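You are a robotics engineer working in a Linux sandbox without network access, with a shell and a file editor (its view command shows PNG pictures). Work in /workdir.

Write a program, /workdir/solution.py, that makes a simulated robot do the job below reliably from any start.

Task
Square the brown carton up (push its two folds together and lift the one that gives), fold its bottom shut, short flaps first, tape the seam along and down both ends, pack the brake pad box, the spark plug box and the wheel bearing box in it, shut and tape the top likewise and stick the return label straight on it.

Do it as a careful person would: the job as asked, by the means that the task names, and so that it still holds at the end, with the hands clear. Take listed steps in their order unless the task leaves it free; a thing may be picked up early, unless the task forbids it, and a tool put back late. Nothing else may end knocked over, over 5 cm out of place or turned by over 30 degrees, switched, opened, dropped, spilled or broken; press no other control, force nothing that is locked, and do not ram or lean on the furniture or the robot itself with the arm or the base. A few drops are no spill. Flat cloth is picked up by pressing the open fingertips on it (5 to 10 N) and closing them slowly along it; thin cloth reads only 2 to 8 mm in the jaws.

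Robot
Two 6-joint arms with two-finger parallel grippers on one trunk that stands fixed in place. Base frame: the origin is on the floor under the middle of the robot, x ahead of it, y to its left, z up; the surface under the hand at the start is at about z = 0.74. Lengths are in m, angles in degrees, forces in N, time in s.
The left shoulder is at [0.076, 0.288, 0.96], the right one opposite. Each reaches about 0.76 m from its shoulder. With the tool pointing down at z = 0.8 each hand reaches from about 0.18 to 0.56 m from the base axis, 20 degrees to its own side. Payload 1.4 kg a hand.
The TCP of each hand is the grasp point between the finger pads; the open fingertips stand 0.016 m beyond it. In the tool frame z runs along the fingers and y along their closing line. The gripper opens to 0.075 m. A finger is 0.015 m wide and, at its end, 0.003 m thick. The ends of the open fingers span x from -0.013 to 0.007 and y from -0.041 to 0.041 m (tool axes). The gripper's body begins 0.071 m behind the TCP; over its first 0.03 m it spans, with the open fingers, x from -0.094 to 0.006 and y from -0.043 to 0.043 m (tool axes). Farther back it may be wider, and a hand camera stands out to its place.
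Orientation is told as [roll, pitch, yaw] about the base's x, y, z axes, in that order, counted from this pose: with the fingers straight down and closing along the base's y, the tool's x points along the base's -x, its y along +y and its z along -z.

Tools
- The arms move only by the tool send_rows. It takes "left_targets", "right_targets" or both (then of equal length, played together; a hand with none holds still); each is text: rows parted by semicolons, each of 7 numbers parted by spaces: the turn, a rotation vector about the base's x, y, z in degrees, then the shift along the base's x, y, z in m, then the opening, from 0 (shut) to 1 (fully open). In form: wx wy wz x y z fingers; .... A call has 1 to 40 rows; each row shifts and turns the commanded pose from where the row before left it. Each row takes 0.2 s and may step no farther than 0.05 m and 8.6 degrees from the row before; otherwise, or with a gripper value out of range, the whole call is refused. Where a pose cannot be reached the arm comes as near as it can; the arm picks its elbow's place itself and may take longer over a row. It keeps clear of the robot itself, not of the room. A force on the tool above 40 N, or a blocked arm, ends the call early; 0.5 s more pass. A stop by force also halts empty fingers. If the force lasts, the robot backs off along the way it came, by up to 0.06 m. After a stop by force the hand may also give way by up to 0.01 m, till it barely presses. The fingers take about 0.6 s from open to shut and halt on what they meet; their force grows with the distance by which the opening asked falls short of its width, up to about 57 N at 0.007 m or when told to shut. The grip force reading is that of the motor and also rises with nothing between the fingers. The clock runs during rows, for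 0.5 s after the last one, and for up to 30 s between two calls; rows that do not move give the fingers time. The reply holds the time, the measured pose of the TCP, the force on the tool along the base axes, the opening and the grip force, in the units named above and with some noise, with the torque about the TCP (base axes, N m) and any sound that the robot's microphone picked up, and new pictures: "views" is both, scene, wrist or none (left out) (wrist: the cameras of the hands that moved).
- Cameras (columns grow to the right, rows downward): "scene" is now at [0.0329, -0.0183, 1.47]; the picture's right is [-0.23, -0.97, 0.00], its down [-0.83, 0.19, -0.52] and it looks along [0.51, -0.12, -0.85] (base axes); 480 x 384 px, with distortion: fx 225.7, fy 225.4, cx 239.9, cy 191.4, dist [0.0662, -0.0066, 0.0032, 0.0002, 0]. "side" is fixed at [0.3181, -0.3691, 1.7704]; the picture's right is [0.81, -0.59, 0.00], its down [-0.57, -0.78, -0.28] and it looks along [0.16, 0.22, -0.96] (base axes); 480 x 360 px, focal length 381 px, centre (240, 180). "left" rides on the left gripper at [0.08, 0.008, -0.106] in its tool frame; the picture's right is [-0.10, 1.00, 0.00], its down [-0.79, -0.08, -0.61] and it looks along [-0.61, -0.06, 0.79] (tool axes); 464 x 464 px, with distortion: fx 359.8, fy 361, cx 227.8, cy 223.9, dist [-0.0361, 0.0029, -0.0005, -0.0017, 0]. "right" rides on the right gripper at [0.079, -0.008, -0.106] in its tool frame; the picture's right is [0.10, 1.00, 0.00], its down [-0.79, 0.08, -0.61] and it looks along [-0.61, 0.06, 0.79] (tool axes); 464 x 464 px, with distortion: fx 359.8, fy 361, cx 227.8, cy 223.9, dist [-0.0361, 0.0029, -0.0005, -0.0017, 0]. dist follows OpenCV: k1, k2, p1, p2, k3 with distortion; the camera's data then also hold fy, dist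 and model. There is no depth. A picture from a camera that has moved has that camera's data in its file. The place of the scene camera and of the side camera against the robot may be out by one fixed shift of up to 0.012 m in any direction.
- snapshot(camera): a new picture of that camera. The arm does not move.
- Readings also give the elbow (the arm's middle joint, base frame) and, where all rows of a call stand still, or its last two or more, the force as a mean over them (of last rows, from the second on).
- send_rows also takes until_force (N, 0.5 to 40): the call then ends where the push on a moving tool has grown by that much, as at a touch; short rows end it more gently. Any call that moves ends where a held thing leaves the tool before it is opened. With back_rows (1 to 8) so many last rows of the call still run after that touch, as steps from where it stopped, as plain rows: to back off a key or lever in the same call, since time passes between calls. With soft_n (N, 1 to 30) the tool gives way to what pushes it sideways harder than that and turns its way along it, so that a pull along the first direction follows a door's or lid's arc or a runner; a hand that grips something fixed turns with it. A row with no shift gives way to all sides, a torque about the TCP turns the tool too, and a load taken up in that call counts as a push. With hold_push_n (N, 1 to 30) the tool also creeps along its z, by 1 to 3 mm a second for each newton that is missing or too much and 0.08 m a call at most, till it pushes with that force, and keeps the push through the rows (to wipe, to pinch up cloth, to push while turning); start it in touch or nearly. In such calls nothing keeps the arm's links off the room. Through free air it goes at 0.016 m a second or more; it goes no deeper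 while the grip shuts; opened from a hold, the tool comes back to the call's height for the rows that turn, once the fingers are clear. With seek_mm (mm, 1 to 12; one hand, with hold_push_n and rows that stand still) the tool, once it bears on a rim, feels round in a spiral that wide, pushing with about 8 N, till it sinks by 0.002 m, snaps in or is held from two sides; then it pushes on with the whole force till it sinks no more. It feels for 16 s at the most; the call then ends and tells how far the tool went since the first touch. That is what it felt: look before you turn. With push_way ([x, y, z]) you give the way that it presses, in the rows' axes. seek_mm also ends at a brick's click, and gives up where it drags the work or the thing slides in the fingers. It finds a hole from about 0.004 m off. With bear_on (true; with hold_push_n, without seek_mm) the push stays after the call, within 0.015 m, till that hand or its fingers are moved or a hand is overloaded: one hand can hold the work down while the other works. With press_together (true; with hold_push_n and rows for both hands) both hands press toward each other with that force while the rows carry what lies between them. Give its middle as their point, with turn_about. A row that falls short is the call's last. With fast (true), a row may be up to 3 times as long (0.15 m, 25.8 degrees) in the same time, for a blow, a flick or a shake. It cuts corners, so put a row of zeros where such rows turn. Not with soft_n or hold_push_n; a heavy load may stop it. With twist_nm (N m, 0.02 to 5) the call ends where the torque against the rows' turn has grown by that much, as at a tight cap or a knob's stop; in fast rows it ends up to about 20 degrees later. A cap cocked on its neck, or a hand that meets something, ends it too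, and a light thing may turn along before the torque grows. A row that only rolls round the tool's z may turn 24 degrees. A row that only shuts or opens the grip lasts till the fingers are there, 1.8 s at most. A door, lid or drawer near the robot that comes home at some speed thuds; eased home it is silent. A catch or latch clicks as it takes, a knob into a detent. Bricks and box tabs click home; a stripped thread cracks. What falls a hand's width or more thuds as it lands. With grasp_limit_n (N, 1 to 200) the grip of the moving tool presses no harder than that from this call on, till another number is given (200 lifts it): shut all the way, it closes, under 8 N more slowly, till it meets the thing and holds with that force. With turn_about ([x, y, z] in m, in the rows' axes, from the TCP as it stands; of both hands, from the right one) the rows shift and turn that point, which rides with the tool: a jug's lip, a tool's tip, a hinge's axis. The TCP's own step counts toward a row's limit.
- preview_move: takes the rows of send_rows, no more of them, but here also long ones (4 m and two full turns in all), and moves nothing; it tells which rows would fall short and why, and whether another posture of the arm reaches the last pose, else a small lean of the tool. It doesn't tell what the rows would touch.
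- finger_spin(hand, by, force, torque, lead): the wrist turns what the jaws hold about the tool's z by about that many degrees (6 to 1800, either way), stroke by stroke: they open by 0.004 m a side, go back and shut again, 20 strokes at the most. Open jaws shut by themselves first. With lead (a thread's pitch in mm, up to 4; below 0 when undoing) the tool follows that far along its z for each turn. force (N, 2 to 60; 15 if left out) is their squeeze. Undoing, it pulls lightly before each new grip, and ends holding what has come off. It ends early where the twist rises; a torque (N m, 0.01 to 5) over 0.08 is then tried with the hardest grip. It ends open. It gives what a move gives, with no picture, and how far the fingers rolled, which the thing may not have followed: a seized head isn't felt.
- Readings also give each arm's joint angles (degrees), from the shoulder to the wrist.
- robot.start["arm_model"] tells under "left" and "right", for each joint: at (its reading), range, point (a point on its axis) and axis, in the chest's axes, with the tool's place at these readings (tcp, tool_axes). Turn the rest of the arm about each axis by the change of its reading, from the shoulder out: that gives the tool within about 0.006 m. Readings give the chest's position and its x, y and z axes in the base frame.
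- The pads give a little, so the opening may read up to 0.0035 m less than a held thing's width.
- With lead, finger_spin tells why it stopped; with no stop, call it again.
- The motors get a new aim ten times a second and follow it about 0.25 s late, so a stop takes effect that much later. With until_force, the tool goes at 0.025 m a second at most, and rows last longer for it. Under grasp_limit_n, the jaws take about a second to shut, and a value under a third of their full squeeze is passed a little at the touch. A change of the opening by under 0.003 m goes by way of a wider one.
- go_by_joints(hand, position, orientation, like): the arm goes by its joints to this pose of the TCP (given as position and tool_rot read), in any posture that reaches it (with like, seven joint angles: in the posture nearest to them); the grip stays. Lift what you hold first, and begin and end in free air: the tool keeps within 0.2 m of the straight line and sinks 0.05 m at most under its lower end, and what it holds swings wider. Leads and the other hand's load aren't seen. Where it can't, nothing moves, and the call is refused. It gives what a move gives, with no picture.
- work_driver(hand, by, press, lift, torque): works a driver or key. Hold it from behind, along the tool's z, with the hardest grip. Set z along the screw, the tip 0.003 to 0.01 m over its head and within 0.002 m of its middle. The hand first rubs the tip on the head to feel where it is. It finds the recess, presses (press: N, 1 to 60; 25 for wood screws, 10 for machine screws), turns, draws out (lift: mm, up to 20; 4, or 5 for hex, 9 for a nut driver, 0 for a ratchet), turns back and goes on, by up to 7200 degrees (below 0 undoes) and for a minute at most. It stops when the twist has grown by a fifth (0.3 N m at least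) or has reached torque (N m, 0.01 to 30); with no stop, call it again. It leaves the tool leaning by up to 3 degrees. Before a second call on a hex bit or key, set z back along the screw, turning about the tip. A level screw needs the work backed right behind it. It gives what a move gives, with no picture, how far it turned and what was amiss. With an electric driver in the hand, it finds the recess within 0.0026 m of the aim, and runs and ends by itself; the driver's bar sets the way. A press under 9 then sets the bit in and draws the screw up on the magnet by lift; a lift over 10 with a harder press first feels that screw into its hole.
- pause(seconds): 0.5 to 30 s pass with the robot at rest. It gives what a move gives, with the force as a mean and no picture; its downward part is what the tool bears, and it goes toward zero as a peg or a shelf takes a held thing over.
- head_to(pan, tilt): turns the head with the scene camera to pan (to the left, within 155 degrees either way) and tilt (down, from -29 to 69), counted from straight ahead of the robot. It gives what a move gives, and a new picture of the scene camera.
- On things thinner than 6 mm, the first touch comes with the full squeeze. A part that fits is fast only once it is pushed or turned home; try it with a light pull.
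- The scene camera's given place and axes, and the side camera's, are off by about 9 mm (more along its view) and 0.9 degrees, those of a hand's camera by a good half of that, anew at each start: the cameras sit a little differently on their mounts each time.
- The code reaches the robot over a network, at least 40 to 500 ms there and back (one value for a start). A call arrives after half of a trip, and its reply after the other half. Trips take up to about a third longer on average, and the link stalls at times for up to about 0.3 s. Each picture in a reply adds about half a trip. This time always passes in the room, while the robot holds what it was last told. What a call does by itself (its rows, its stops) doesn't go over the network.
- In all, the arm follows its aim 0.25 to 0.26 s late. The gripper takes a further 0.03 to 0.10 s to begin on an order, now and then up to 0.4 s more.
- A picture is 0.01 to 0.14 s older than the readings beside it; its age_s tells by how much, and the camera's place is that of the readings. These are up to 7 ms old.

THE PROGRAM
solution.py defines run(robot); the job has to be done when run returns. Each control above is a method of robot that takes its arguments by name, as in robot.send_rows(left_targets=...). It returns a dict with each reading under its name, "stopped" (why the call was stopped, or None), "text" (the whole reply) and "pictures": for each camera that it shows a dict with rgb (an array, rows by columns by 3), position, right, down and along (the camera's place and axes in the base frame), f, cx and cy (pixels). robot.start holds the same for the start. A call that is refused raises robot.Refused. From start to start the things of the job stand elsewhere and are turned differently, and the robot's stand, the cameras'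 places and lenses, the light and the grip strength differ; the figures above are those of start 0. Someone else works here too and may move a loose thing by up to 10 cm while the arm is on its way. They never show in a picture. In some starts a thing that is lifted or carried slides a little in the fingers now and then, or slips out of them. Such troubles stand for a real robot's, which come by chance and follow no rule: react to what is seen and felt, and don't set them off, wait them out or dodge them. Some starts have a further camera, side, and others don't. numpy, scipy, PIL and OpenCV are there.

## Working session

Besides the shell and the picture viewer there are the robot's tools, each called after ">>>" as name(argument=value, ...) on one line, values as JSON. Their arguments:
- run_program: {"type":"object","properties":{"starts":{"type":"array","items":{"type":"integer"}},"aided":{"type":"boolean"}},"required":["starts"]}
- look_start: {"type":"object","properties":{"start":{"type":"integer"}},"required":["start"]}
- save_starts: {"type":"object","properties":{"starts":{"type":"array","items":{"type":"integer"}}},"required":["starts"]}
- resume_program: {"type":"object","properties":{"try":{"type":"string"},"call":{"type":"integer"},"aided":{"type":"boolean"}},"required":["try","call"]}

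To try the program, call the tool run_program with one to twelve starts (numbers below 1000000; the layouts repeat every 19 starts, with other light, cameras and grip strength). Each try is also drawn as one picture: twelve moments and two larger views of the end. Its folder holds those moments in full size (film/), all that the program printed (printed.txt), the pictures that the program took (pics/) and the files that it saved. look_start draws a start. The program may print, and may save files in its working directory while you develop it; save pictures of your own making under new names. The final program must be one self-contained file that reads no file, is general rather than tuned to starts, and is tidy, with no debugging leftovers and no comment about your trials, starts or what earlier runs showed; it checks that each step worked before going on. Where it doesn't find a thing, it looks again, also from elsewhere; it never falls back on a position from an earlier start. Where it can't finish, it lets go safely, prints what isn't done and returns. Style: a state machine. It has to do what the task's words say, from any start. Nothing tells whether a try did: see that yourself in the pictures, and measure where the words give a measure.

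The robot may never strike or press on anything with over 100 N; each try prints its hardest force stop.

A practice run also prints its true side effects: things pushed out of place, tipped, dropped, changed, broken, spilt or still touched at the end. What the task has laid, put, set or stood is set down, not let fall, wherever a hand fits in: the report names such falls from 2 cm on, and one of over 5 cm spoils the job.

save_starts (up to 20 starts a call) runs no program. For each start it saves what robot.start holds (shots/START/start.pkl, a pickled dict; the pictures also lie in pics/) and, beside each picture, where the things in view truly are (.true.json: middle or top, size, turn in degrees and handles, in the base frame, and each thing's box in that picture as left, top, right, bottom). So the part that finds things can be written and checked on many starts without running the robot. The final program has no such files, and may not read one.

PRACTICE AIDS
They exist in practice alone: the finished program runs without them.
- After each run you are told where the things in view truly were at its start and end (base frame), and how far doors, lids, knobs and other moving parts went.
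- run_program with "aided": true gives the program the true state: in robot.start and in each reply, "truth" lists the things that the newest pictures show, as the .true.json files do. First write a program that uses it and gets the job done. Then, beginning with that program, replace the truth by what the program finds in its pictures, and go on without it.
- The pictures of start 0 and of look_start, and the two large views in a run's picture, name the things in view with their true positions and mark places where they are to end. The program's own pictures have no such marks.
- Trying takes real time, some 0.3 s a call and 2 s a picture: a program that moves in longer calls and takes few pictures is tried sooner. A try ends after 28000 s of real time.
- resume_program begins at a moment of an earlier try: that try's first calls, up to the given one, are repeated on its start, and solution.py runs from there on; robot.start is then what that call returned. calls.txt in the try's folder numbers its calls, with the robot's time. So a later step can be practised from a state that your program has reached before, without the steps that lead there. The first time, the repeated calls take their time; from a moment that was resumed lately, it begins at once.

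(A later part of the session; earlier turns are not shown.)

```bash
cd /workdir; sed -n 640,850p src/e_job.py
```

```text
            self.carry(carton.settled(*self.places['turning'][:2], yawed(90) @ turn(-90 * X)))
        else:
            self.carry_by_flap(self.place('packing'))
        self.see_carton()
        return 'turn_over'

    def box_grasps(self, box, lean):
        """The tool's poses in the axes of a box, each with those axes turned so that the tool leans toward their -x."""
        R = leaning(180, lean)
        turns = (0, 180, 90, -90) if box.half[0] < 0.03 else (0, 180)
        return (behind((0.008 - box.half[2]) * Z, R), R), [(box.centre, box.axes @ yawed(angle)) for angle in turns]

    def reach_for(self, name, lean):
        """The best of a box's grasps with that lean: its worth, the grasp and the box's pose."""
        grasp, poses = self.box_grasps(self.things[name], lean)
        p, R = (np.array([[compose((centre + height * Z, axes), grasp)[k] for height in (0, 0.07)] for centre, axes in poses]) for k in (0, 1))
        blocks = [block for block in self.everything() if block is not self.things[name]]
        worth = self.body.worth('left', p, R, [blocks] * 2, 1.0, margin=0.008)
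        return worth.max(), grasp, poses[np.argmax(worth)]

    def pick_box(self, name, lean):
        """Take a box with the left hand, looking again from close by. Returns the grasp and where the box was."""
        body = self.body
        _, grasp, pose = self.reach_for(name, lean)
        p, R = compose(pose, grasp)
        body.bring({'left': (p + 0.08 * Z + 0.035 * R[:, 0], R, 1)}, self.everything())
        box = self.eyes.box_close_by(self.eyes.look('left'), name, Block(*pose, BOXES[name]))
        p, R = compose(box, grasp)
        body.track([{'left': (p + height * Z, R)} for height in (0.055, 0.04, 0.018, 0.003, 0)], step=0.02)
        body.grip('left', 0, grasp_limit_n=35, rest=1)
        if abs(body.width('left') - 2 * box.half[1]) > 0.008:
            raise Trouble('the hand missed the %s box' % name)
        del self.things[name]
        self.held = name, grasp, box
        body.hold('left', grasp, block_spheres(box.half), BOX_WEIGHT)
        body.track([{'left': (p + height * Z, R)} for height in (0.02, 0.045)], step=0.015)
        return grasp, box

    def set_aside(self, name, grasp, box):
        """Set the held box down on a free spot to the left of the work."""
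        spots = np.array([vec(x, y, box.centre[2]) for x in np.arange(0.24, 0.56, 0.025) for y in np.arange(0.17, 0.44, 0.025)])
        spots = spots[self.eyes.within_table(spots) > 0.06]
        places = [Block(spot, yawed(degrees) @ box.axes, box.half) for spot in spots for degrees in (0, 30, -30, 60, -60)]
        blocks = self.everything()
        room = np.min([distance_to(np.array([outline(place) for place in places]), block).min(1) for block in blocks], axis=0)
        p, R = (np.array([[compose(place, grasp)[k]] for place in places]) for k in (0, 1))
        worth = np.minimum(self.body.worth('left', p + 0.012 * Z, R, [blocks], 1.0, margin=0.008), room / 0.035)
        k = np.argmax(np.minimum(worth, 0.8) - np.linalg.norm(p[:, 0] - box.centre, axis=1) - 0.1 * np.abs(R[:, 0] - box.axes @ grasp[1]).sum((1, 2)))
        self.lower_box([(p[k, 0] + height * Z, R[k, 0]) for height in (0.06, 0.035, 0.015, -0.002)], 2 * box.half[1])
        self.things[name] = places[k]

    def lower_box(self, way, width):
        """Lower the held box along a way, let go of it at the end, and draw the hand back the same way."""
        body = self.body
        body.travel('left', way[0], self.everything())
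        body.track([{'left': pose} for pose in way[:1] + way[:-1] + [(way[-1][0] + 0.006 * Z, way[-1][1])]], step=0.02)
        body.follow({'left': way[-1]}, step=0.006, rest=1)
        body.grip('left', (width + 0.009) / 0.075)
        body.forget_load('left')
        self.held = None
        body.follow({'left': way[-2::-1]}, step=0.02)

    def pack(self):
        """Set the next box down toward the right end, where it leaves the left short flap room to swing in."""
        names = [name for name in BERTHS if name in self.things]
        if not names:
            return 'fold_short'
        if not self.is_at('packing', 0.03, 15):
            return self.shift_carton('packing', 'pack')
        body, carton, name = self.body, self.carton, names[0]
        half, (lane, floor, tilt) = self.things[name].half, BERTHS[name]
        blocks, axes, plans = self.everything(), carton.axes @ turn(tilt * X), []
        opening = (2 * half[1] + 0.008) / 0.075
        for lean in (12, 20, 28, 35):
            reach, grasp, _ = self.reach_for(name, lean)
            berths = [compose((carton.at(station, lane, 0.008 - HEIGHT / 2 + floor + np.abs(axes[2]) @ half), axes), grasp) for station in (-0.025, -0.035, -0.045, -0.055)]
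            worth = body.worth('left', *(np.array([[pose[k]] for pose in berths]) for k in (0, 1)), [blocks], opening, margin=0.008)
            plans.append((min(worth.max(), 0.7) + min(reach, 0.7) - abs(lean - 22) / 200, lean, berths[np.argmax(worth)], worth.max(), reach))
        _, lean, berth, *rest = max(plans, key=lambda plan: plan[0])
        print('   pack', name, lean, np.round(rest, 2))  # DEV
        self.pick_box(name, lean)
        self.lower_box(body.climb('left', berth, self.everything(), TABLE + 0.235, opening)[::-1], 2 * half[1])
        self.see_carton()
        return 'pack'

    # ------------------------------------------------------------ states: the label

    def laying(self, station, height, lane, dip, flip):
        """The left hand's pose when it holds the label over the carton, the label pointing to the right end."""
        R = label_pinch(self.carton.axes @ yawed(180), dip, flip)
        return behind(self.carton.at(station, lane, HEIGHT / 2 + CARD + height), R), R

    def take_label(self):
        """Pinch the end of the label that juts out, and peel it off the feeder."""
        if not self.is_at('taping', 0.05, 20):
            return self.shift_carton('taping', 'take_label')
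        body, feeder = self.body, self.things['feeder']
        label = self.eyes.label_close_by(self.look_at('left', label_on(feeder).centre, 0.4 * feeder.axes[:, 0] - Z, 0.22), feeder)

        def pinching(dip, flip, back=0.0, height=0.0):
            R = label_pinch(label.axes, dip, flip)
            return behind(label.centre + label.axes @ vec(0.017 - LABEL[0] - back, 0, height - 0.002), R), R

        def worth(dip, flip):
            way = [pinching(dip, flip, back) for back in (0, 0.05)] + [self.laying(station, 0.006, LABEL_LANE, 30, flip) for station in (0.04, 0.1)]
            return min(body.worth('left', *(np.array([[pose[k] for pose in way]]) for k in (0, 1)), [self.obstacles()] * 4, 0.35, margin=0.008)[0], 0.7)

        dip, self.flip = max(((dip, flip) for dip in (30, 35, 40, 45) for flip in (1, -1)), key=lambda option: worth(*option))
        print('   label', dip, self.flip, worth(dip, self.flip), label.centre - label_on(feeder).centre)  # DEV
        body.bring({'left': (*pinching(dip, self.flip, 0.055), 0.35)}, self.everything())
        if self.eyes.has_left(self.eyes.look(), [feeder._replace(half=0.85 * FEEDER)]):
            raise Trouble('the label feeder has been moved')
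        lag = body.track([{'left': pinching(dip, self.flip, back)} for back in (0.045, 0.04, 0.03, 0.015, 0, 0)], step=0.015)
        body.grip('left', 0, grasp_limit_n=200, rest=2)
        peeling = ((0.005, 0.005), (0.012, 0.015), (0.025, 0.03), (0.04, 0.05), (0.06, 0.08), (0.07, 0.11))
        body.track([{'left': pinching(dip, self.flip, *way)} for way in peeling], loads=lag, step=0.01)
        if body.width('left') < 0.00015:
            raise Trouble('the hand missed the label')
        body.load['left'] = np.array([(0, 0, 0.05, 0.04), (0, 0, 0.1, 0.04)])
        return 'stick_label'

    def stick_label(self):
        """Lay the label beside the seam from its free end on, press that end, let go of the other, and dab it all down."""
        body, carton, top = self.body, self.carton, HEIGHT / 2 + CARD
        R = self.best_axes('right', leanings((30, 40, 20), heading(carton.axes[:, 0]) + vec(0, -20, -40, 20), (0, 90, -90)),
                           [carton.at(station, LABEL_LANE, top + 0.005) for station in (-0.045, 0.045)], self.obstacles(), 0.5)

        def laying(station, height):
            return {'left': self.laying(station, height, LABEL_LANE, 30, self.flip)}

        def dabbing(station, height, force=0.0):
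            return (*body.bearing('right', carton.at(station, LABEL_LANE, top + height), R, -force * Z), 0.5)

        self.approach({**laying(0.012, 0.12), 'right': dabbing(-0.11, 0.08)})
        body.forget_load('left')
        lowering = ((0.012, 0.1), (0.012, 0.085), (0.012, 0.07), (0.015, 0.06), (0.024, 0.045), (0.031, 0.03), (0.036, 0.015), (0.038, 0.006))
        lag = body.track([laying(*way) for way in lowering], step=0.01)
        for station in (-0.045, -0.02):
            body.follow({'right': [dabbing(station, 0.025), dabbing(station, 0, 8)]}, step=0.01, rest=1)
        body.grip('left', 0.15, rest=1)
        body.track([laying(*way) for way in ((0.05, 0.008), (0.065, 0.01), (0.08, 0.015), (0.11, 0.03), (0.14, 0.06))], loads=lag, step=0.01)
        body.bring({'left': PARKED['left']}, self.everything())
        for last, station in ((-0.02, 0.005), (0.005, 0.028), (0.028, 0.047)):
            body.follow({'right': [dabbing(last, 0.02), dabbing(station, 0.02), dabbing(station, 0, 8)]}, step=0.01, rest=1)
        body.follow({'right': dabbing(0.047, 0.05)}, step=0.02)
        return 'check_label'

    def check_label(self):
        carton = self.see_carton()
        label = self.eyes.label_on_carton(self.eyes.look(), carton, LABEL_LANE)
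        print('The label lies %.0f degrees off the seam.' % wrap(heading(label.axes[:, 0]) - heading(carton.axes[:, 0]), 180))
        return 'done'

    # ------------------------------------------------------------ the machine

    def step(self, state):
        """Run one state. A trouble leads to recovery, and a state that keeps failing leads to giving up."""
        self.visits[state] += 1
        if self.visits[state] > MOST_VISITS or self.failures[state] > MOST_FAILURES:
            return 'give_up'
        try:
            return getattr(self, state)()
        except Trouble as trouble:
            print('Trouble in %s: %s.' % (state, trouble))
            self.failures[state] += 1
            if state != 'recover':
                self.interrupted = state
            return 'recover'

    def withdraw(self):
        """Get the hands out of what they were doing, and set down what they still hold."""
        body = self.body
        if self.grasp and body.width('right') < 0.01:
            self.grasp, self.gun = None, self.gun_place
            body.forget_load('right')
        if self.held and body.width('left') < 0.02:
            self.things[self.held[0]], self.held = self.held[2], None
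            body.forget_load('left')
        body.follow({h: body.pose(h) for h in HANDS}, step=0.015)
        for h, holding in zip(HANDS, (self.held, self.grasp)):
            if not holding and body.opening[h] < 0.1 and body.width(h) > 0.0002:
                body.grip(h, 0.8, grasp_limit_n=200)
            body.back_out(h, self.everything())
        if self.grasp:
            self.put_gun(self.gun_place)
        if self.held:
            self.set_aside(*self.held)
        self.park()
        for h in HANDS:
            body.settle(h)

    def recover(self):
        self.withdraw()
        if self.carton:
            self.see_carton()
        elif self.work_x:
            self.see_blank()
        return {'square': 'straighten', 'tape': 'take_gun', 'tape_end': 'check_tape', 'stick_label': 'take_label'}.get(self.interrupted, self.interrupted)

    def give_up(self):
        with suppress(Trouble):
            self.withdraw()
        print('Not done: everything from the step "%s" on, at the %s of the carton.' % (self.interrupted, self.face))
        return 'done'


def run(robot):
    body = Body(robot)
    job, state = Job(body, Eyes(body)), 'survey'
    while state != 'done':
        state = job.step(state)
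```

```bash
cd /workdir; cat src/b_body.py
```

```text
class Trouble(Exception):
    """A step did not work."""


class NoWay(Trouble):
    """No collision-free way was found."""


TABLE = 0.74
DECK, MAST, HEAD = (Block(vec(*centre), np.eye(3), vec(*half)) for centre, half in (
    ((-0.04, 0, 0.7), (0.206, 0.42, 0.165)), ((-0.06, 0, 1.2), (0.045, 0.04, 0.35)), ((-0.01, 0, 1.43), (0.09, 0.09, 0.12))))
FIXTURES = [Block(vec(0.5, 0, TABLE - 0.2), np.eye(3), vec(1, 2, 0.2)), DECK, MAST, HEAD]


class Body:
    """The robot's calls, the commanded poses that persist between them, and moves that keep clear of things."""

    def __init__(self, robot):
        self.robot = robot
        self.reading = robot.start
        self.arms = {h: Arm(robot.start['arm_model'][h], np.array(robot.start['chest position'])) for h in HANDS}
        self.aim = {h: self.pose(h) for h in HANDS}
        self.opening = {h: 1.0 for h in HANDS}
        self.load = {h: np.zeros((0, 4)) for h in HANDS}
        self.weight = {h: 0.0 for h in HANDS}
        self.sounds = Counter()
        self.random = np.random.default_rng(0)

    def call(self, name, **arguments):
        try:
            reply = getattr(self.robot, name)(**arguments)
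        except self.robot.Refused as refusal:
            raise Trouble('a call was refused: %s' % refusal)
        self.reading = {**self.reading, **reply}
        self.sounds.update(re.findall(r'\w+', ' '.join(re.findall(r'heard:(.*)', reply['text']))))
        return reply

    def read_pose(self, h):
        return np.array(self.reading[h + '_position']), tool(*self.reading[h + '_tool_rot'])

    def pose(self, h):
        return self.arms[h].true(self.read_pose(h))

    def calibrate(self, h, errors):
        told = self.arms[h].told(self.aim[h])
        self.arms[h].calibrate(errors)
        self.aim[h] = self.arms[h].true(told)

    def force(self, h):
        return np.array(self.reading[h + '_ft_force'])

    def width(self, h):
        return self.reading[h + '_opening']

    def follow(self, paths, step=0.04, swing=8.0, rest=0, **options):
        """Send the hands through lists of poses, side by side. A third entry in a pose sets the opening."""
        paths = {h: [path] if isinstance(path, tuple) else list(path) for h, path in paths.items()}
        rows, aims = {h: [] for h in paths}, {h: [] for h in paths}
        now, opening = {h: self.arms[h].told(self.aim[h]) for h in paths}, dict(self.opening)
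        for i in range(max(map(len, paths.values()))):
            goals = {h: path[min(i, len(path) - 1)] for h, path in paths.items()}
            goals = {h: self.arms[h].told(self.arms[h].eased(*goal[:2])) + goal[2:] for h, goal in goals.items()}
            moves = {h: (turn_of(goals[h][1] @ now[h][1].T), goals[h][0] - now[h][0]) for h in paths}
            count = max(1, *(math.ceil(max(np.linalg.norm(w) / swing, np.linalg.norm(d) / step)) for w, d in moves.values()))
            for h, (w, d) in moves.items():
                opening[h] = goals[h][2] if len(goals[h]) > 2 else opening[h]
                rows[h] += [np.r_[w / count, d / count, opening[h]]] * count
                aims[h] += [(now[h][0] + d * k / count, turn(w * k / count) @ now[h][1]) for k in range(1, count + 1)]
                now[h] = goals[h][:2]
        for h in paths:
            rows[h] += [np.r_[np.zeros(6), opening[h]]] * rest
            aims[h] += aims[h][-1:] * rest
        total = len(next(iter(rows.values())))
        for first in range(0, total, 40):
            last = min(first + 40, total)
            text = {h + '_targets': ';'.join(' '.join('%.6f' % v for v in row) for row in rows[h][first:last]) for h in paths}
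            reply = self.call('send_rows', views='none', **text, **options)
            shortfalls = re.findall(r'short by ([\d.]+) m and ([\d.]+) degrees', reply['text'])
            cut_short = reply['stopped'] or any(float(far) > 0.005 or float(angle) > 5 for far, angle in shortfalls)
            for h in paths:
                self.aim[h] = self.pose(h) if cut_short else self.arms[h].true(aims[h][last - 1])
                self.opening[h] = rows[h][last - 1][6]
            if cut_short:
                raise Trouble('a move was cut short: %s' % (reply['stopped'] or 'out of reach'))

    def track(self, ways, limit=15.0, gain=0.8, loads=None, **options):
        """Follow poses one by one, adding to each command what the soft arms lagged behind the one before."""
        lag = {h: np.zeros(6) for h in ways[0]} if loads is None else loads
        for way in ways:
            goal = {h: self.arms[h].angles(*way[h][:2])[0] for h in way}
            self.follow({h: (*self.arms[h].chain(goal[h] + lag[h])[:2], *way[h][2:]) for h in way}, **options)
            for h in way:
                lag[h] = lag[h] + gain * (goal[h] - self.arms[h].angles(*self.pose(h))[0])
                lag[h] *= min(1.0, limit / max(np.linalg.norm(self.force(h)), 1.0))
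        return lag

    def lags(self, poses, distance):
        return any(np.linalg.norm(self.pose(h)[0] - pose[0]) > distance for h, pose in poses.items())

    def grip(self, h, opening, **options):
        self.follow({h: (*self.aim[h], opening)}, **options)

    def shift(self, moves, **options):
        self.follow({h: (self.aim[h][0] + d, self.aim[h][1]) for h, d in moves.items()}, **options)

    def hold(self, h, grasp, spheres, weight):
        """Note that a hand holds a thing: the tool's pose and covering spheres, both in the thing's axes."""
        origin, axes = invert(grasp)
        self.load[h], self.weight[h] = np.c_[origin + spheres[:, :3] @ axes.T, spheres[:, 3]], weight

    def forget_load(self, h):
        self.load[h], self.weight[h] = np.zeros((0, 4)), 0.0

    def upheld(self, h, pose, loads=()):
        """The command under which a hand rests at a pose while it bears what it holds and exerts these loads."""
        if not self.weight[h]:
            return pose
        p, R = pose[:2]
        return self.arms[h].pushing(p, R, [(p + R @ self.load[h][:, :3].mean(0), self.weight[h] * Z), *loads]) + tuple(pose[2:])

    def cover(self, h, opening=None):
        return np.vstack([hand_spheres(self.opening[h] if opening is None else opening), self.load[h]])

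    def gaps(self, h, q, blocks, opening=None, other=None):
        """For joint angles q, each sphere's gap to the blocks and to the other arm, and the spheres' centres."""
        centres, radii = self.arms[h].spheres(q, self.cover(h, opening))
        gap = np.min([distance_to(centres, block) for block in blocks + FIXTURES], axis=0)
        gap[..., -2:] = 1.0
        if other is not False:
            arm = self.arms[OTHER[h]]
            spots, sizes = arm.spheres(arm.angles(*(other or self.pose(OTHER[h])))[0], self.cover(OTHER[h]))
            large = sizes > 0.0135
            large[:2] = True
            square = (centres ** 2).sum(-1)[..., None] + (spots[large] ** 2).sum(-1) - 2 * centres @ spots[large].T
            gap = np.minimum(gap, (np.sqrt(np.maximum(square, 0)) - sizes[large]).min(-1) - 0.01)
        return gap - radii, centres

    def route(self, h, start, goal, blocks, margin=0.025):
        """Joint angles along a way from start to goal that keeps off the blocks."""
        arm = self.arms[h]
        ends = np.array([arm.angles(*start)[0], arm.angles(*goal)[0]])
        end_gaps, end_centres = self.gaps(h, ends, blocks)
        low, high = np.minimum(arm.limits[:, 0] + 0.1, ends.min(0)), np.maximum(arm.limits[:, 1] - 0.1, ends.max(0))
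        low[2], low[4], high[4] = min(0.4, ends[:, 2].min()), min(-1.3, ends[:, 4].min()), max(1.3, ends[:, 4].max())

        def ways(vias, count):
            knots = np.concatenate([np.tile(ends[0], (len(vias), 1, 1)), vias, np.tile(ends[1], (len(vias), 1, 1))], 1)
            k = np.arange(1, count + 1)[:, None] / count
            return np.concatenate([knots[:, i, None] * (1 - k) + knots[:, i + 1, None] * k for i in range(3)], 1)

        def rate(vias, count=9):
            q = ways(vias, count)
            gap, centres = self.gaps(h, q, blocks)
            near = [end_gaps[i] + 0.25 * np.linalg.norm(centres - end_centres[i], axis=-1) for i in (0, 1)]
            lack = np.maximum(np.minimum(margin, np.minimum(*near)) - gap, 0).max(-1)
            length = np.linalg.norm(np.diff(q, axis=1, prepend=np.tile(ends[0], (len(q), 1, 1))) * [1, 1, 1, .5, .5, .3], axis=-1)
            return length.sum(1) + 150 * lack.max(1) + 300 * lack.mean(1), lack.max(1)

        straight = ends[0] + vec(1 / 3, 2 / 3)[:, None] * (ends[1] - ends[0])
        best = straight
        if rate(best[None], 16)[1][0] > 0.003:
            lifts = [vec(0, -a, -b, 0, 0, 0) for a in (0.1, 0.3, 0.6) for b in (-0.3, 0, 0.25, 0.5)]
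            pool = np.array([base + lift for base in (straight, ends) for lift in lifts] + [straight])
            for spread in (0.4, 0.3, 0.2, 0.15, 0.1, 0.07, 0.05, 0.03):
                pool = np.clip(pool, low, high)
                elite = pool[np.argsort(rate(pool)[0])[:4]]
                best = elite[0]
                if spread < 0.15 and rate(best[None], 16)[1][0] < 0.003:
                    break
                noise = self.random.normal(0, spread, (36, 2, 6)) * (self.random.random((36, 2, 6)) < 0.5)
                pool = np.concatenate([elite, np.repeat(elite, 9, 0) + noise])
            if rate(best[None], 16)[1][0] > 0.7 * margin:
                raise NoWay('no free way for the %s hand' % h)
        return np.vstack([ends[0], ways(best[None], 30)[0]])

    def travel(self, h, goal, blocks, step=0.045, swing=8.0):
        """Take one hand to a pose through free air."""
        p, R = self.arms[h].chain(self.route(h, self.pose(h) if self.weight[h] else self.aim[h], goal[:2], blocks))[:2]
        cost = np.maximum(np.linalg.norm(np.diff(p, axis=0), axis=1) / step,
                          np.linalg.norm(turn_of(R[1:] @ R[:-1].transpose(0, 2, 1)), axis=1) / swing)
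        marks, spent = [], 0
        for i, c in enumerate(cost):
            if spent + c > 1:
                marks.append(i)
                spent = 0
            spent += c
        self.follow({h: [self.upheld(h, pose) for pose in [(p[i], R[i]) for i in marks] + [goal]]}, step=step * 1.08, swing=swing * 1.06)

    def climb(self, h, pose, blocks, height, opening):
        """Poses that lead up out of a narrow place, each with the most room that is to be had near the one below."""
        arm, way = self.arms[h], [pose]
        while way[-1][0][2] < height:
            change = np.zeros(6)
            for spread in (1, 0.6, 0.3, 0.15):
                trials = np.vstack([change, change + self.random.normal(0, spread, (100, 6)) * (1, 1, 0, 1, 1, 1)])
                p, R = way[-1][0] + 0.03 * Z + 0.008 * trials[:, :3], turn(4 * trials[:, 3:]) @ way[-1][1]
                gap = self.gaps(h, arm.angles(p, R)[0], blocks, opening, False)[0].min(-1)
                merit = np.minimum(gap, 0.025) + 0.003 * np.minimum(arm.room(p, R) - 6, 0) - 0.001 * (trials ** 2).sum(1)
                change = trials[np.argmax(merit)]
            way.append((p[np.argmax(merit)], R[np.argmax(merit)]))
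        return way

    def back_out(self, h, blocks):
        """Draw a hand that is near to things back along its fingers, and up into free air."""
        p, R = self.aim[h]
        spots = np.array([p, p + 0.015 * Z - 0.03 * R[:, 2], p + 0.03 * Z - 0.012 * R[:, 2]])
        gaps = self.gaps(h, self.arms[h].angles(spots, np.array([R] * 3))[0], blocks, None, False)[0].min(1)
        if gaps[0] < 0.015:
            start = spots[1 if gaps[1] > min(gaps[2], 0.005) - 0.005 else 2], R
            self.follow({h: self.climb(h, start, blocks, min(start[0][2] + 0.12, TABLE + 0.3), None)}, step=0.012, swing=4)

    def settle(self, h):
        """Make the robot's commanded pose the one that is noted here, for stops can part the two."""
        p, R = self.arms[h].told(self.aim[h])
        self.call('go_by_joints', hand=h, position=p.tolist(), orientation=Rotation.from_matrix(R @ DOWN).as_euler('xyz', degrees=True).tolist())

    def worth(self, h, p, R, scenes, opening=None, others=None, margin=0.015, touching=True):
        """How good each way (first axis) through poses (second axis) is: 1 for ample room, below 0 for none.

        scenes holds the blocks at each pose. Fingers that are touching need less room toward their tips.
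        """
        room = self.arms[h].room(p, R).min(-1)
        worth = np.minimum(room / 10, 1.0) - 5 * (room < 2)
        able = np.nonzero(room >= 2)[0]
        for k, blocks in enumerate(scenes if len(able) else []):
            q = self.arms[h].angles(p[able, k], R[able, k])[0]
            gap = self.gaps(h, q, blocks, opening, others[k] if others else False)[0]
            need = np.full(gap.shape[-1], margin)
            if touching:
                gap[:, :4] = 1.0
                need[4:26] = np.minimum(margin, 0.15 * (TIP - hand_spheres(0)[4:26, 2]))
            worth[able] = np.minimum(worth[able], (gap / need).min(-1))
        return worth

    def bearing(self, h, tip, R, force):
        """The command under which the fingertips rest at tip and exert that force."""
        return self.arms[h].pushing(behind(tip, R), R, [(tip, force)])

    def tip(self, h):
        p, R = self.pose(h)
        return p + TIP * R[:, 2]

    def bring(self, goals, blocks):
        """Take the hands to their poses one after the other, setting the opening first."""
        for order in (list(goals), list(goals)[::-1]):
            try:
                for h in order:
                    if len(goals[h]) > 2 and abs(goals[h][2] - self.opening[h]) > 0.01:
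                        self.opening[h] = goals[h][2]
                    if np.linalg.norm(goals[h][0] - self.aim[h][0]) + np.abs(goals[h][1] - self.aim[h][1]).sum() > 1e-3:
                        self.travel(h, goals[h], blocks)
                return
            except NoWay as trouble:
                failure = trouble
        raise failure


def side_by_side(ways):
    """A list of poses for each hand, from a list of moments that each hold a pose for each hand."""
    return {h: [way[h] for way in ways] for h in ways[0]}


def leaning(toward, tilt, spin=0):
    return leanings([tilt], [toward], [spin])[0]


def leanings(tilts, headings, spins):
    """Tool axes for each tilt from straight down, toward each heading, with each spin about the fingers."""
    grid = np.array(np.meshgrid(headings, tilts, spins, indexing='ij')).reshape(3, -1).T
    return Rotation.from_euler('ZYZ', grid * [1, -1, 1], degrees=True).as_matrix() @ DOWN
```

```bash
cd /workdir; cat src/d_eyes.py
```

```text
# ---------------------------------------------------------------- finding things

GAZE = (-15, 55)
FINGER_ENDS = np.array([(0.0052, side * 0.0392, TIP) for side in (1, -1)])
JOINT_DOUBT, JOINT_PLAY = np.radians((0.7, 0.8, 0.8, 1.5, 1.5, 3.0)), np.radians([0.25] * 6)
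HAND_CAMERA_DOUBT, HEAD_CAMERA_DOUBT = (0.005, 0.005, 0.01, 0.5, 0.5, 0.5), (0.008, 0.008, 0.012, 0.8, 0.8, 0.8)


class Unseen(Trouble):
    """A thing was not found in the pictures."""


def offset_pose(x):
    return x[:3], turn(x[3:])


def patches(mask, opening=1):
    """The pixels (column, row) of each patch in a mask, the largest patch first."""
    mask = cv2.morphologyEx(mask.astype(np.uint8), cv2.MORPH_OPEN, np.ones((opening,) * 2, np.uint8))
    count, labels, stats, _ = cv2.connectedComponentsWithStats(mask)
    return [np.argwhere(labels == n)[:, ::-1].astype(float) for n in 1 + np.argsort(-stats[1:, 4])[:12]]


def moved_blank(blank, x):
    middle = blank_block(blank).centre * (1, 1, 0)
    return Blank(middle + vec(x[0], x[1], 0) + yawed(x[2]) @ (blank.fold - middle), yawed(x[2]) @ blank.axes, blank.angle + sum(x[3:]))


class Eyes:
    """Takes pictures with calibrated cameras and finds the things of the job in them."""

    def __init__(self, body):
        self.body, self.gaze, self.table = body, None, None
        self.mounts = {camera: np.zeros(6) for camera in ('scene', *HANDS)}

    def look(self, camera='scene', screens=(), gaze=GAZE):
        body = self.body
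        if camera == 'scene' and gaze != self.gaze:
            body.call('head_to', pan=gaze[0], tilt=gaze[1])
            self.gaze = gaze
        view = View(body.call('snapshot', camera=camera)['pictures'][camera])
        view.camera, view.given = camera, view.pose
        if camera in HANDS:
            view.angles = body.arms[camera].angles(*body.read_pose(camera))[0]
            view.drive = np.tanh((body.arms[camera].angles(*body.aim[camera])[0] - body.arms[camera].errors - view.angles) / 0.005)
            view.given = compose(invert(body.read_pose(camera)), view.pose)
        self.mount(view, self.mounts[camera], body.arms[camera].errors if camera in HANDS else None)
        for h in HANDS:
            cover = np.vstack([hand_spheres(body.width(h) / 0.075), body.load[h][:0 if h == camera else None]])
            centres, radii = body.arms[h].spheres(body.arms[h].angles(*body.pose(h))[0], cover)
            spheres = np.c_[centres, radii + 0.003]
            view.spheres = np.vstack([view.spheres, spheres[np.linalg.norm(centres - view.pose[0], axis=1) > radii + 0.065]])
        view.screens = [DECK, *screens]
        return view

    def mount(self, view, offset, errors=None):
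        """Set a view's pose for this offset of its camera and these errors of its arm's joints."""
        view.pose = compose(view.given, offset_pose(offset))
        if errors is not None:
            view.pose = compose(self.body.arms[view.camera].chain(view.angles + errors)[:2], view.pose)

    def aims(self, h, targets, distance, blocks, opening=1.0):
        """Free tool poses with which the hand's camera has one of the targets that far away, above its fingers."""
        R = np.repeat(leanings(range(0, 76, 15), range(-180, 180, 30), range(-180, 180, 30)), len(targets), 0)
        sight = R @ unit(vec(-0.45, 0, 0.9))
        p = np.tile(targets, (len(R) // len(targets), 1)) - distance * sight - R @ vec(0.08, 0, -0.106)
        free = self.body.worth(h, p[:, None], R[:, None], [blocks], opening, margin=0.03, touching=False) > 0.7
        return p[free], R[free], sight[free]

    def calibration_poses(self, h, blank, blocks, count=8):
        """Poses that show two or more corners of the flat carton and differ much in each joint."""
        block = blank_block(blank)
        corners = block.centre + (np.array([(i, j, 0) for i in (1, -1) for j in (1, -1)]) * block.half) @ block.axes.T
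        p, R, sight = self.aims(h, np.vstack([block.centre, (corners + 2 * block.centre) / 3]), 0.39, blocks)
        seen = np.einsum('nij,nci->ncj', R @ turn(-38 * Y), corners - (p + R @ vec(0.08, 0, -0.106))[:, None])
        down, across = -seen[..., 0] / seen[..., 2], seen[..., 1] / seen[..., 2]
        good = (((np.abs(across) < 0.54) & (down > -0.54) & (down < 0.2)).sum(1) >= 2) & (sight[:, 2] < -0.6)
        q = self.body.arms[h].angles(p, R)[0]
        good &= (q[:, 1] > -0.4) & (np.abs(q[:, 0]) < 1.35)
        p, R, q = p[good], R[good], q[good] * (2, 1.5, 1.5, 1, 1, 0.6)
        apart, chosen = np.linalg.norm(q - q.mean(0), axis=1), []
        for _ in range(min(count, len(q))):
            chosen.append(np.argmax(apart))
            apart = np.minimum(apart if len(chosen) > 1 else np.inf, np.linalg.norm(q - q[chosen[-1]], axis=1))
        return [(p[k], R[k], 1.0) for k in sorted(chosen, key=lambda k: q[k, 5])]

    def place_view(self, view, plates, spread, reaches):
        """Move a view's camera till the flat carton fits. Returns the offset of the camera, and the share that fits."""
        pose = view.pose

        def build(x):
            view.pose = compose(pose, offset_pose(x))
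            return plates

        x, share = fit(view, view.colour('card'), build, spread, reaches, 1.0)
        build(x)
        return x, share

    def calibrate(self, views, scene, blank):
        """Find the errors of the joints and of the cameras' mounts from views of the flat carton.

        Each arm has six numbers for its camera, six for its joints' errors and six for their play.
        """
        plates = blank_plates(blank)
        views = [view for view in views if self.place_view(view, plates, [0.015] * 3 + [3] * 3, (70, 45, 25, 12, 6, 3))[1] > 0.6]
        edges, ends = [view.edges(view.colour('card'), plates, 3)[0] for view in views], []
        for h in HANDS:
            own = [view for view in views if view.camera == h]
            if len(own) < 5:
                raise Unseen('the %s camera does not see the flat carton' % h)
            self.mount(own[0], self.mounts[h], np.zeros(6))
            ends += [(own[0], k, fingertip(own, pixel)) for k, pixel in enumerate(own[0].project(self.finger_ends(own[0], np.zeros(6))))]
        spread = np.r_[0.02, 0.02, 2, 0.5, 2 * [*HAND_CAMERA_DOUBT, *JOINT_DOUBT, *JOINT_PLAY]]

        def residuals(x):
            parts, errors = dict(zip(HANDS, x[4:].reshape(2, 3, 6))), {}
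            for view in views:
                offset, error, play = parts[view.camera]
                errors[view] = error + play * view.drive
                self.mount(view, offset, errors[view])
            plates = blank_plates(moved_blank(blank, x[:4]))
            return np.concatenate([softened(view.misses(plates, found), 8) for view, found in zip(views, edges)] + [x / spread]
                                  + [(view.project(self.finger_ends(view, errors[view])[k]) - pixel) / 1.5 for view, k, pixel in ends if pixel is not None])

        x = least_squares(residuals, 0 * spread, x_scale=spread, max_nfev=15, ftol=1e-3).x
        for h, (offset, error, _) in zip(HANDS, x[4:].reshape(2, 3, 6)):
            self.mounts[h] = offset
            self.body.calibrate(h, error)
        self.mount(scene, np.zeros(6))
        self.mounts['scene'], share = self.place_view(scene, blank_plates(moved_blank(blank, x[:4])), HEAD_CAMERA_DOUBT, (10, 5, 2))
        print('   calibrated', len(views), round(share, 2), (8 * residuals(x)[:-48].std()).round(1), sum(e[2] is None for e in ends), x[:4].round(3), *[str((self.mounts[h] * [1e3, 1e3, 1e3, 1, 1, 1]).round(1)) for h in self.mounts], *[np.degrees(self.body.arms[h].errors).round(1) for h in HANDS])  # DEV
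        if share < 0.6:
            raise Unseen('the cameras do not agree')

    def finger_ends(self, view, errors):
        p, R = self.body.arms[view.camera].chain(view.angles + errors)[:2]
        return p + FINGER_ENDS @ R.T

    # ------------------------------------------------------------ things on the table

    def find_table(self, view):
        """Note the corners of what is seen of the table."""
        pixels = np.vstack([patch for patch in patches(view.colour('table') > 0.5, 3) if len(patch) > 300] or [np.zeros((0, 2))])
        if len(pixels) < 2000:
            raise Unseen('the table is not seen')
        self.table = cv2.convexHull(view.on_level(pixels, TABLE)[:, :2].astype(np.float32))

    def within_table(self, points):
        """How far inside the table's edge each point lies."""
        return np.array([cv2.pointPolygonTest(self.table, (float(x), float(y)), True) for x, y in np.reshape(points, (-1, 3))[:, :2]])

    def spots(self, view, mask, height, opening=1):
        """The patches of a mask that lie on the table, as points at that height above it."""
        found = [view.on_level(patch, TABLE + height) for patch in patches(mask & ~view.hidden(), opening)]
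        return [points for points in found if self.within_table(points.mean(0))[0] > -0.03]

    def match(self, view, image, blocks_at, pose, reach, turns, slack=0.0015):
        """The pose near a given one at which some blocks cover a patch in the image, and how well they do."""
        worth, x = view.search(image, lambda x: blocks_at(nudged(pose, x)), reach, turns)
        pose, scale = nudged(pose, x), view.focal[0] / np.linalg.norm(pose[0] - view.pose[0])
        x, share = fit(view, image, lambda x: blocks_at(nudged(pose, x)), (0.01, 0.01, 8),
                       [max(2, scale * k) for k in (0.012, 0.006, 0.003)], max(0.8, slack * scale))
        return nudged(pose, x), share

    def stand(self, view):
        image = view.colour('white')
        for points in self.spots(view, image > 0.5, 0.13, 3):
            if len(points) > 400:
                pose, share = self.match(view, image, lambda pose: [sheet_on(standing(STAND, pose))], (points.mean(0), np.eye(3)), 0.12, range(-20, 21, 5), 0.006)
                if share > 0.4:
                    return sheet_on(standing(STAND, pose), 0.12)
        raise Unseen('the leaflet is not seen')

    def feeder(self, view):
        """The feeder is the dark thing on the table; the label on it tells its pose."""
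        image = cv2.morphologyEx(view.colour('white'), cv2.MORPH_CLOSE, np.ones((3, 3)))
        for points in self.spots(view, cv2.dilate(view.colour('dark'), np.ones((3, 3))) > 0.5, 0.06, 3):
            if len(points) > 60 and self.within_table(points.mean(0))[0] > 0.03:
                pose, share = self.match(view, image, lambda pose: [label_on(standing(FEEDER, pose))], (points.mean(0), np.eye(3)), 0.05, range(-70, 71, 7))
                if share > 0.5:
                    return standing(FEEDER, pose)
        raise Unseen('the label feeder is not seen')

    def gun(self, view):
        """The tape gun, lying on either side."""
        image, found = view.colour('red'), []
        for points in self.spots(view, image > 0.5, 0.04, 2)[:2]:
            for axes in (np.eye(3), turn(180 * X)):
                found.append(self.match(view, image, gun_red_parts, (points.mean(0) * (1, 1, 0) + (TABLE + 0.029) * Z, axes), 0.15, range(0, 360, 6)))
        gun, share = max(found, key=lambda match: match[1], default=(None, 0))
        if share < 0.7:
            raise Unseen('the tape gun is not seen')
        return gun

    def box(self, view, name):
        image = 1 - view.colour('table')
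        for points in self.spots(view, view.colour(name) > 0.5, 0.015)[:3]:
            pose, share = self.match(view, image, lambda pose: [standing(BOXES[name], pose)], (points.mean(0), np.eye(3)), 0.035, range(-90, 90, 9))
            if share > 0.5:
                return standing(BOXES[name], pose)
        raise Unseen('the %s box is not seen' % name)

    def flat_blank(self, view):
        """The flat carton, wherever it lies. The slots between its flaps tell left from right."""
        image = view.colour('card') * (1 - view.colour('tape'))
        for points in self.spots(view, image > 0.9, 0, 3)[:1]:
            blank_at = lambda pose: Blank((pose[0] + pose[1][:, 0] * (LENGTH + WIDTH) / 2) * (1, 1, 0) + TABLE * Z, pose[1], 0.0)
            pose, share = self.match(view, image, lambda pose: blank_plates(blank_at(pose)), (points.mean(0), np.eye(3)), 0.08, range(0, 180, 6), 0.006)
            blanks = [blank_at((pose[0], yawed(half_turn) @ pose[1])) for half_turn in (0, 180)]
            slots = np.array([[(-WIDTH + dx, side * y, 0.008) for side in (1, -1) for y in np.linspace(0.065, 0.125, 8)] for dx in (-0.004, 0, 0.004)])
            if share > 0.5:
                return min(blanks, key=lambda blank: view.sample(view.rgb[..., 0], view.project(blank.fold + slots @ blank.axes.T)).min(0).mean())
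        raise Unseen('the flat carton is not seen')

    def has_left(self, view, blocks):
        """Whether the table shows where these blocks should be."""
        inside = cv2.erode(view.silhouette(blocks), np.ones((5, 5))) > 0
        return inside.any() and (view.colour('table')[inside] > 0.7).mean() > 0.04

    # ------------------------------------------------------------ close looks

    def close_by(self, view, image, blocks_at, pose, name, least=0.6):
        pose, share = self.match(view, image, blocks_at, pose, 0.035, range(-12, 13, 6), 0.001)
        print('   close', name, round(share, 2))  # DEV
        if share < least:
            raise Unseen('the %s is not where it was' % name)
        return pose

    def box_close_by(self, view, name, box):
        return standing(box.half, self.close_by(view, 1 - view.colour('table'), lambda pose: [standing(box.half, pose)], box[:2], name + ' box'))

    def gun_close_by(self, view, gun):
        return self.close_by(view, view.colour('red'), gun_red_parts, gun, 'tape gun')

    def label_close_by(self, view, feeder):
        """The label on its feeder, with its height as this camera sees it."""
        image = cv2.morphologyEx(view.colour('white'), cv2.MORPH_CLOSE, np.ones((7, 7)))
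        label = Block(*self.close_by(view, image, lambda pose: [Block(*pose, LABEL)], label_on(feeder)[:2], 'label'), LABEL)
        moved = lambda x: Block(label.centre + x[:3], yawed(x[3]) @ label.axes, LABEL)
        return moved(fit(view, image, lambda x: [moved(x)], (0.006, 0.006, 0.005, 2), (6, 3))[0])

    def gun_in_hand(self, view, grasp):
        """The grasp as the hand's camera shows it: the gun may slide along its handle and pivot between the pads."""
        hand = self.body.pose('right')

        def slid(x):
            return grasp[0] + vec(x[0], 0, x[1]), turn(x[2] * Y) @ grasp[1]

        def blocks(x):
            gun = compose(hand, invert(slid(x)))
            return [gun_handle(gun)] + disc(*gun, 0.0525, 0.0245, 24)

        x, share = fit(view, view.colour('gun'), blocks, (0.01, 0.003, 5), (80, 40, 16, 6), 2)
        print('   in hand', x, round(share, 2))  # DEV
        if share < 0.5:
            raise Unseen('the tape gun has moved in the hand')
        return slid(x)

    # ------------------------------------------------------------ the carton

    def taped(self, view, carton, points):
        """The share of these points on the carton that show tape, of those that are in sight."""
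        seen = view.sees(points, [carton.trunk()])
        if seen.mean() < 0.5:
            raise Unseen('the tape is out of sight')
        return (view.sample(view.colour('tape'), view.project(points[seen])) > 0.5).mean()

    def label_on_carton(self, view, carton, lane):
        image = cv2.morphologyEx(view.colour('white'), cv2.MORPH_CLOSE, np.ones((3, 3)))
        pose, share = self.match(view, image, lambda pose: [Block(*pose, LABEL)], (carton.at(0, lane, HEIGHT / 2 + CARD), carton.axes), 0.07, range(-40, 41, 5))
        if share < 0.6:
            raise Unseen('the label is not seen on the carton')
        return Block(*pose, LABEL)

    def card(self, view):
        """The colour of card, but not where the other things are."""
        return view.colour('card') * (1 - view.colour('red'))

    def blank(self, view, guess):
        """The carton before it is square, near a guess or else at any angle of its walls."""
        image, middle, found = self.card(view), blank_block(guess).centre * (1, 1, 0), []
        for angle in (guess.angle, 0, 20, 45, 70, 90, 115, 140):
            blank = guess._replace(fold=guess.fold + middle - blank_block(guess._replace(angle=angle)).centre * (1, 1, 0), angle=angle)
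            blank = moved_blank(blank, view.search(image, lambda x: blank_plates(moved_blank(blank, x)), 0.15, range(-30, 31, 6))[1])
            x, share = fit(view, image, lambda x: blank_plates(moved_blank(blank, x)), (0.01, 0.01, 8, 15), (6, 4, 2))
            found.append((share, moved_blank(blank, x)))
            if share > 0.85:
                break
        share, blank = max(found, key=lambda match: match[0])
        if share < 0.6:
            raise Unseen('the carton is not seen')
        return blank._replace(angle=max(blank.angle, 0.0))

    def flap_angles(self, view, image, carton, shear):
        """The flaps' angles that best explain where there is card and how it is shaded."""
        pixels = np.argwhere(cv2.dilate(view.silhouette(Carton(carton.centre, carton.axes, [-15] * 4, carton.legs).blocks()), np.ones((3, 3))) & ~view.hidden())
        is_card, light = image[tuple(pixels.T)], np.log(view.rgb[tuple(pixels.T)].sum(-1) + 30)
        origin, rays = view.pose[0], view.rays(pixels[:, ::-1].astype(float))

        def cast(block):
            depth = pierced(origin, rays, [block])
            spot = (origin + np.minimum(depth, 9)[:, None] * rays - block.centre) @ block.axes / block.half
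            face = np.argmax(np.abs(spot), axis=1)
            return depth, block.axes.T[face] * np.sign(spot[np.arange(len(face)), face])[:, None]

        def nearest(a, b):
            front = a[0] < b[0]
            return np.where(front, a[0], b[0]), np.where(front[:, None], a[1], b[1])

        def cost(depth, normal):
            seen = np.isfinite(depth)
            both = seen & (is_card > 0.5)
            rise = (origin[2] + depth[both] * rays[both, 2] - carton.at(0, 0, HEIGHT / 2)[2])[:, None]
            terms = np.c_[np.ones(both.sum()), normal[both], normal[both, 2:] * np.minimum(rise, 0), np.minimum(rise, 0)]
            weights = np.linalg.solve(terms.T @ terms + 1e-3 * np.eye(6), terms.T @ light[both])
            return (np.abs(is_card - seen).sum() + np.minimum(((terms @ weights - light[both]) / 0.4) ** 2, 1).sum()) / len(seen)

        def flap(i, angle):
            return cast(Carton(carton.centre, carton.axes, [angle] * 4).plates(shear)[i])

        flaps = list(carton.flaps)
        body = reduce(nearest, map(cast, carton.plates(shear)[4:] + [standing(vec(LENGTH, WIDTH, CARD) / 2, (carton.centre, carton.axes))]))
        for i in (2, 3, 0, 1):
            if i < 2 and min(flaps[2:]) > 35:
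                break
            rest = reduce(nearest, [flap(k, flaps[k]) for k in range(4) if k != i], body)
            angles = np.arange(-12, 105 if i < 2 else 65, 4.0)
            flaps[i] = float(min(angles, key=lambda a: cost(*nearest(rest, flap(i, a))) + 0.008 * min(abs(a - carton.flaps[i]) / 30, 1)))
        return flaps

    def carton(self, view, guess, reach=0.15):
        """The squared carton near a guess, and the share of its outline that fits."""
        image, found = self.card(view), []
        loose = guess.axes[2, 2] > 0.5 and min(guess.flaps) < 90
        spread = np.r_[0.012, 0.012, 10, 12 if guess.legs and max(guess.flaps) < 60 else 2, [4] * 4 if loose else []]

        def varied(carton, x):
            return Carton(*nudged((carton.centre, carton.axes), x), np.add(carton.flaps, x[4:] if len(x) > 4 else 0), carton.legs)

        def refined(carton, shear, reaches):
            x, share = fit(view, image, lambda x: varied(carton, x).plates(shear + x[3]), spread, reaches)
            return varied(carton, x), shear + x[3], share

        near = varied(guess, view.search(image, lambda x: varied(guess, x).blocks(), reach, (-20, 0, 20))[1] * (1, 1, 0))
        for degrees in (0, 12, -12, 24, -24, 40, -40):
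            found.append(refined(varied(near, view.search(image, lambda x: varied(near, x).blocks(), 0.03, [degrees])[1]), 0, (6, 4, 2)))
            if found[-1][2] > 0.85:
                break
        carton, shear, share = max(found, key=lambda match: match[2])
        if loose:
            carton.flaps = self.flap_angles(view, image, carton, shear)
            carton, shear, share = refined(carton, shear, (3, 2))
        return carton, share
```

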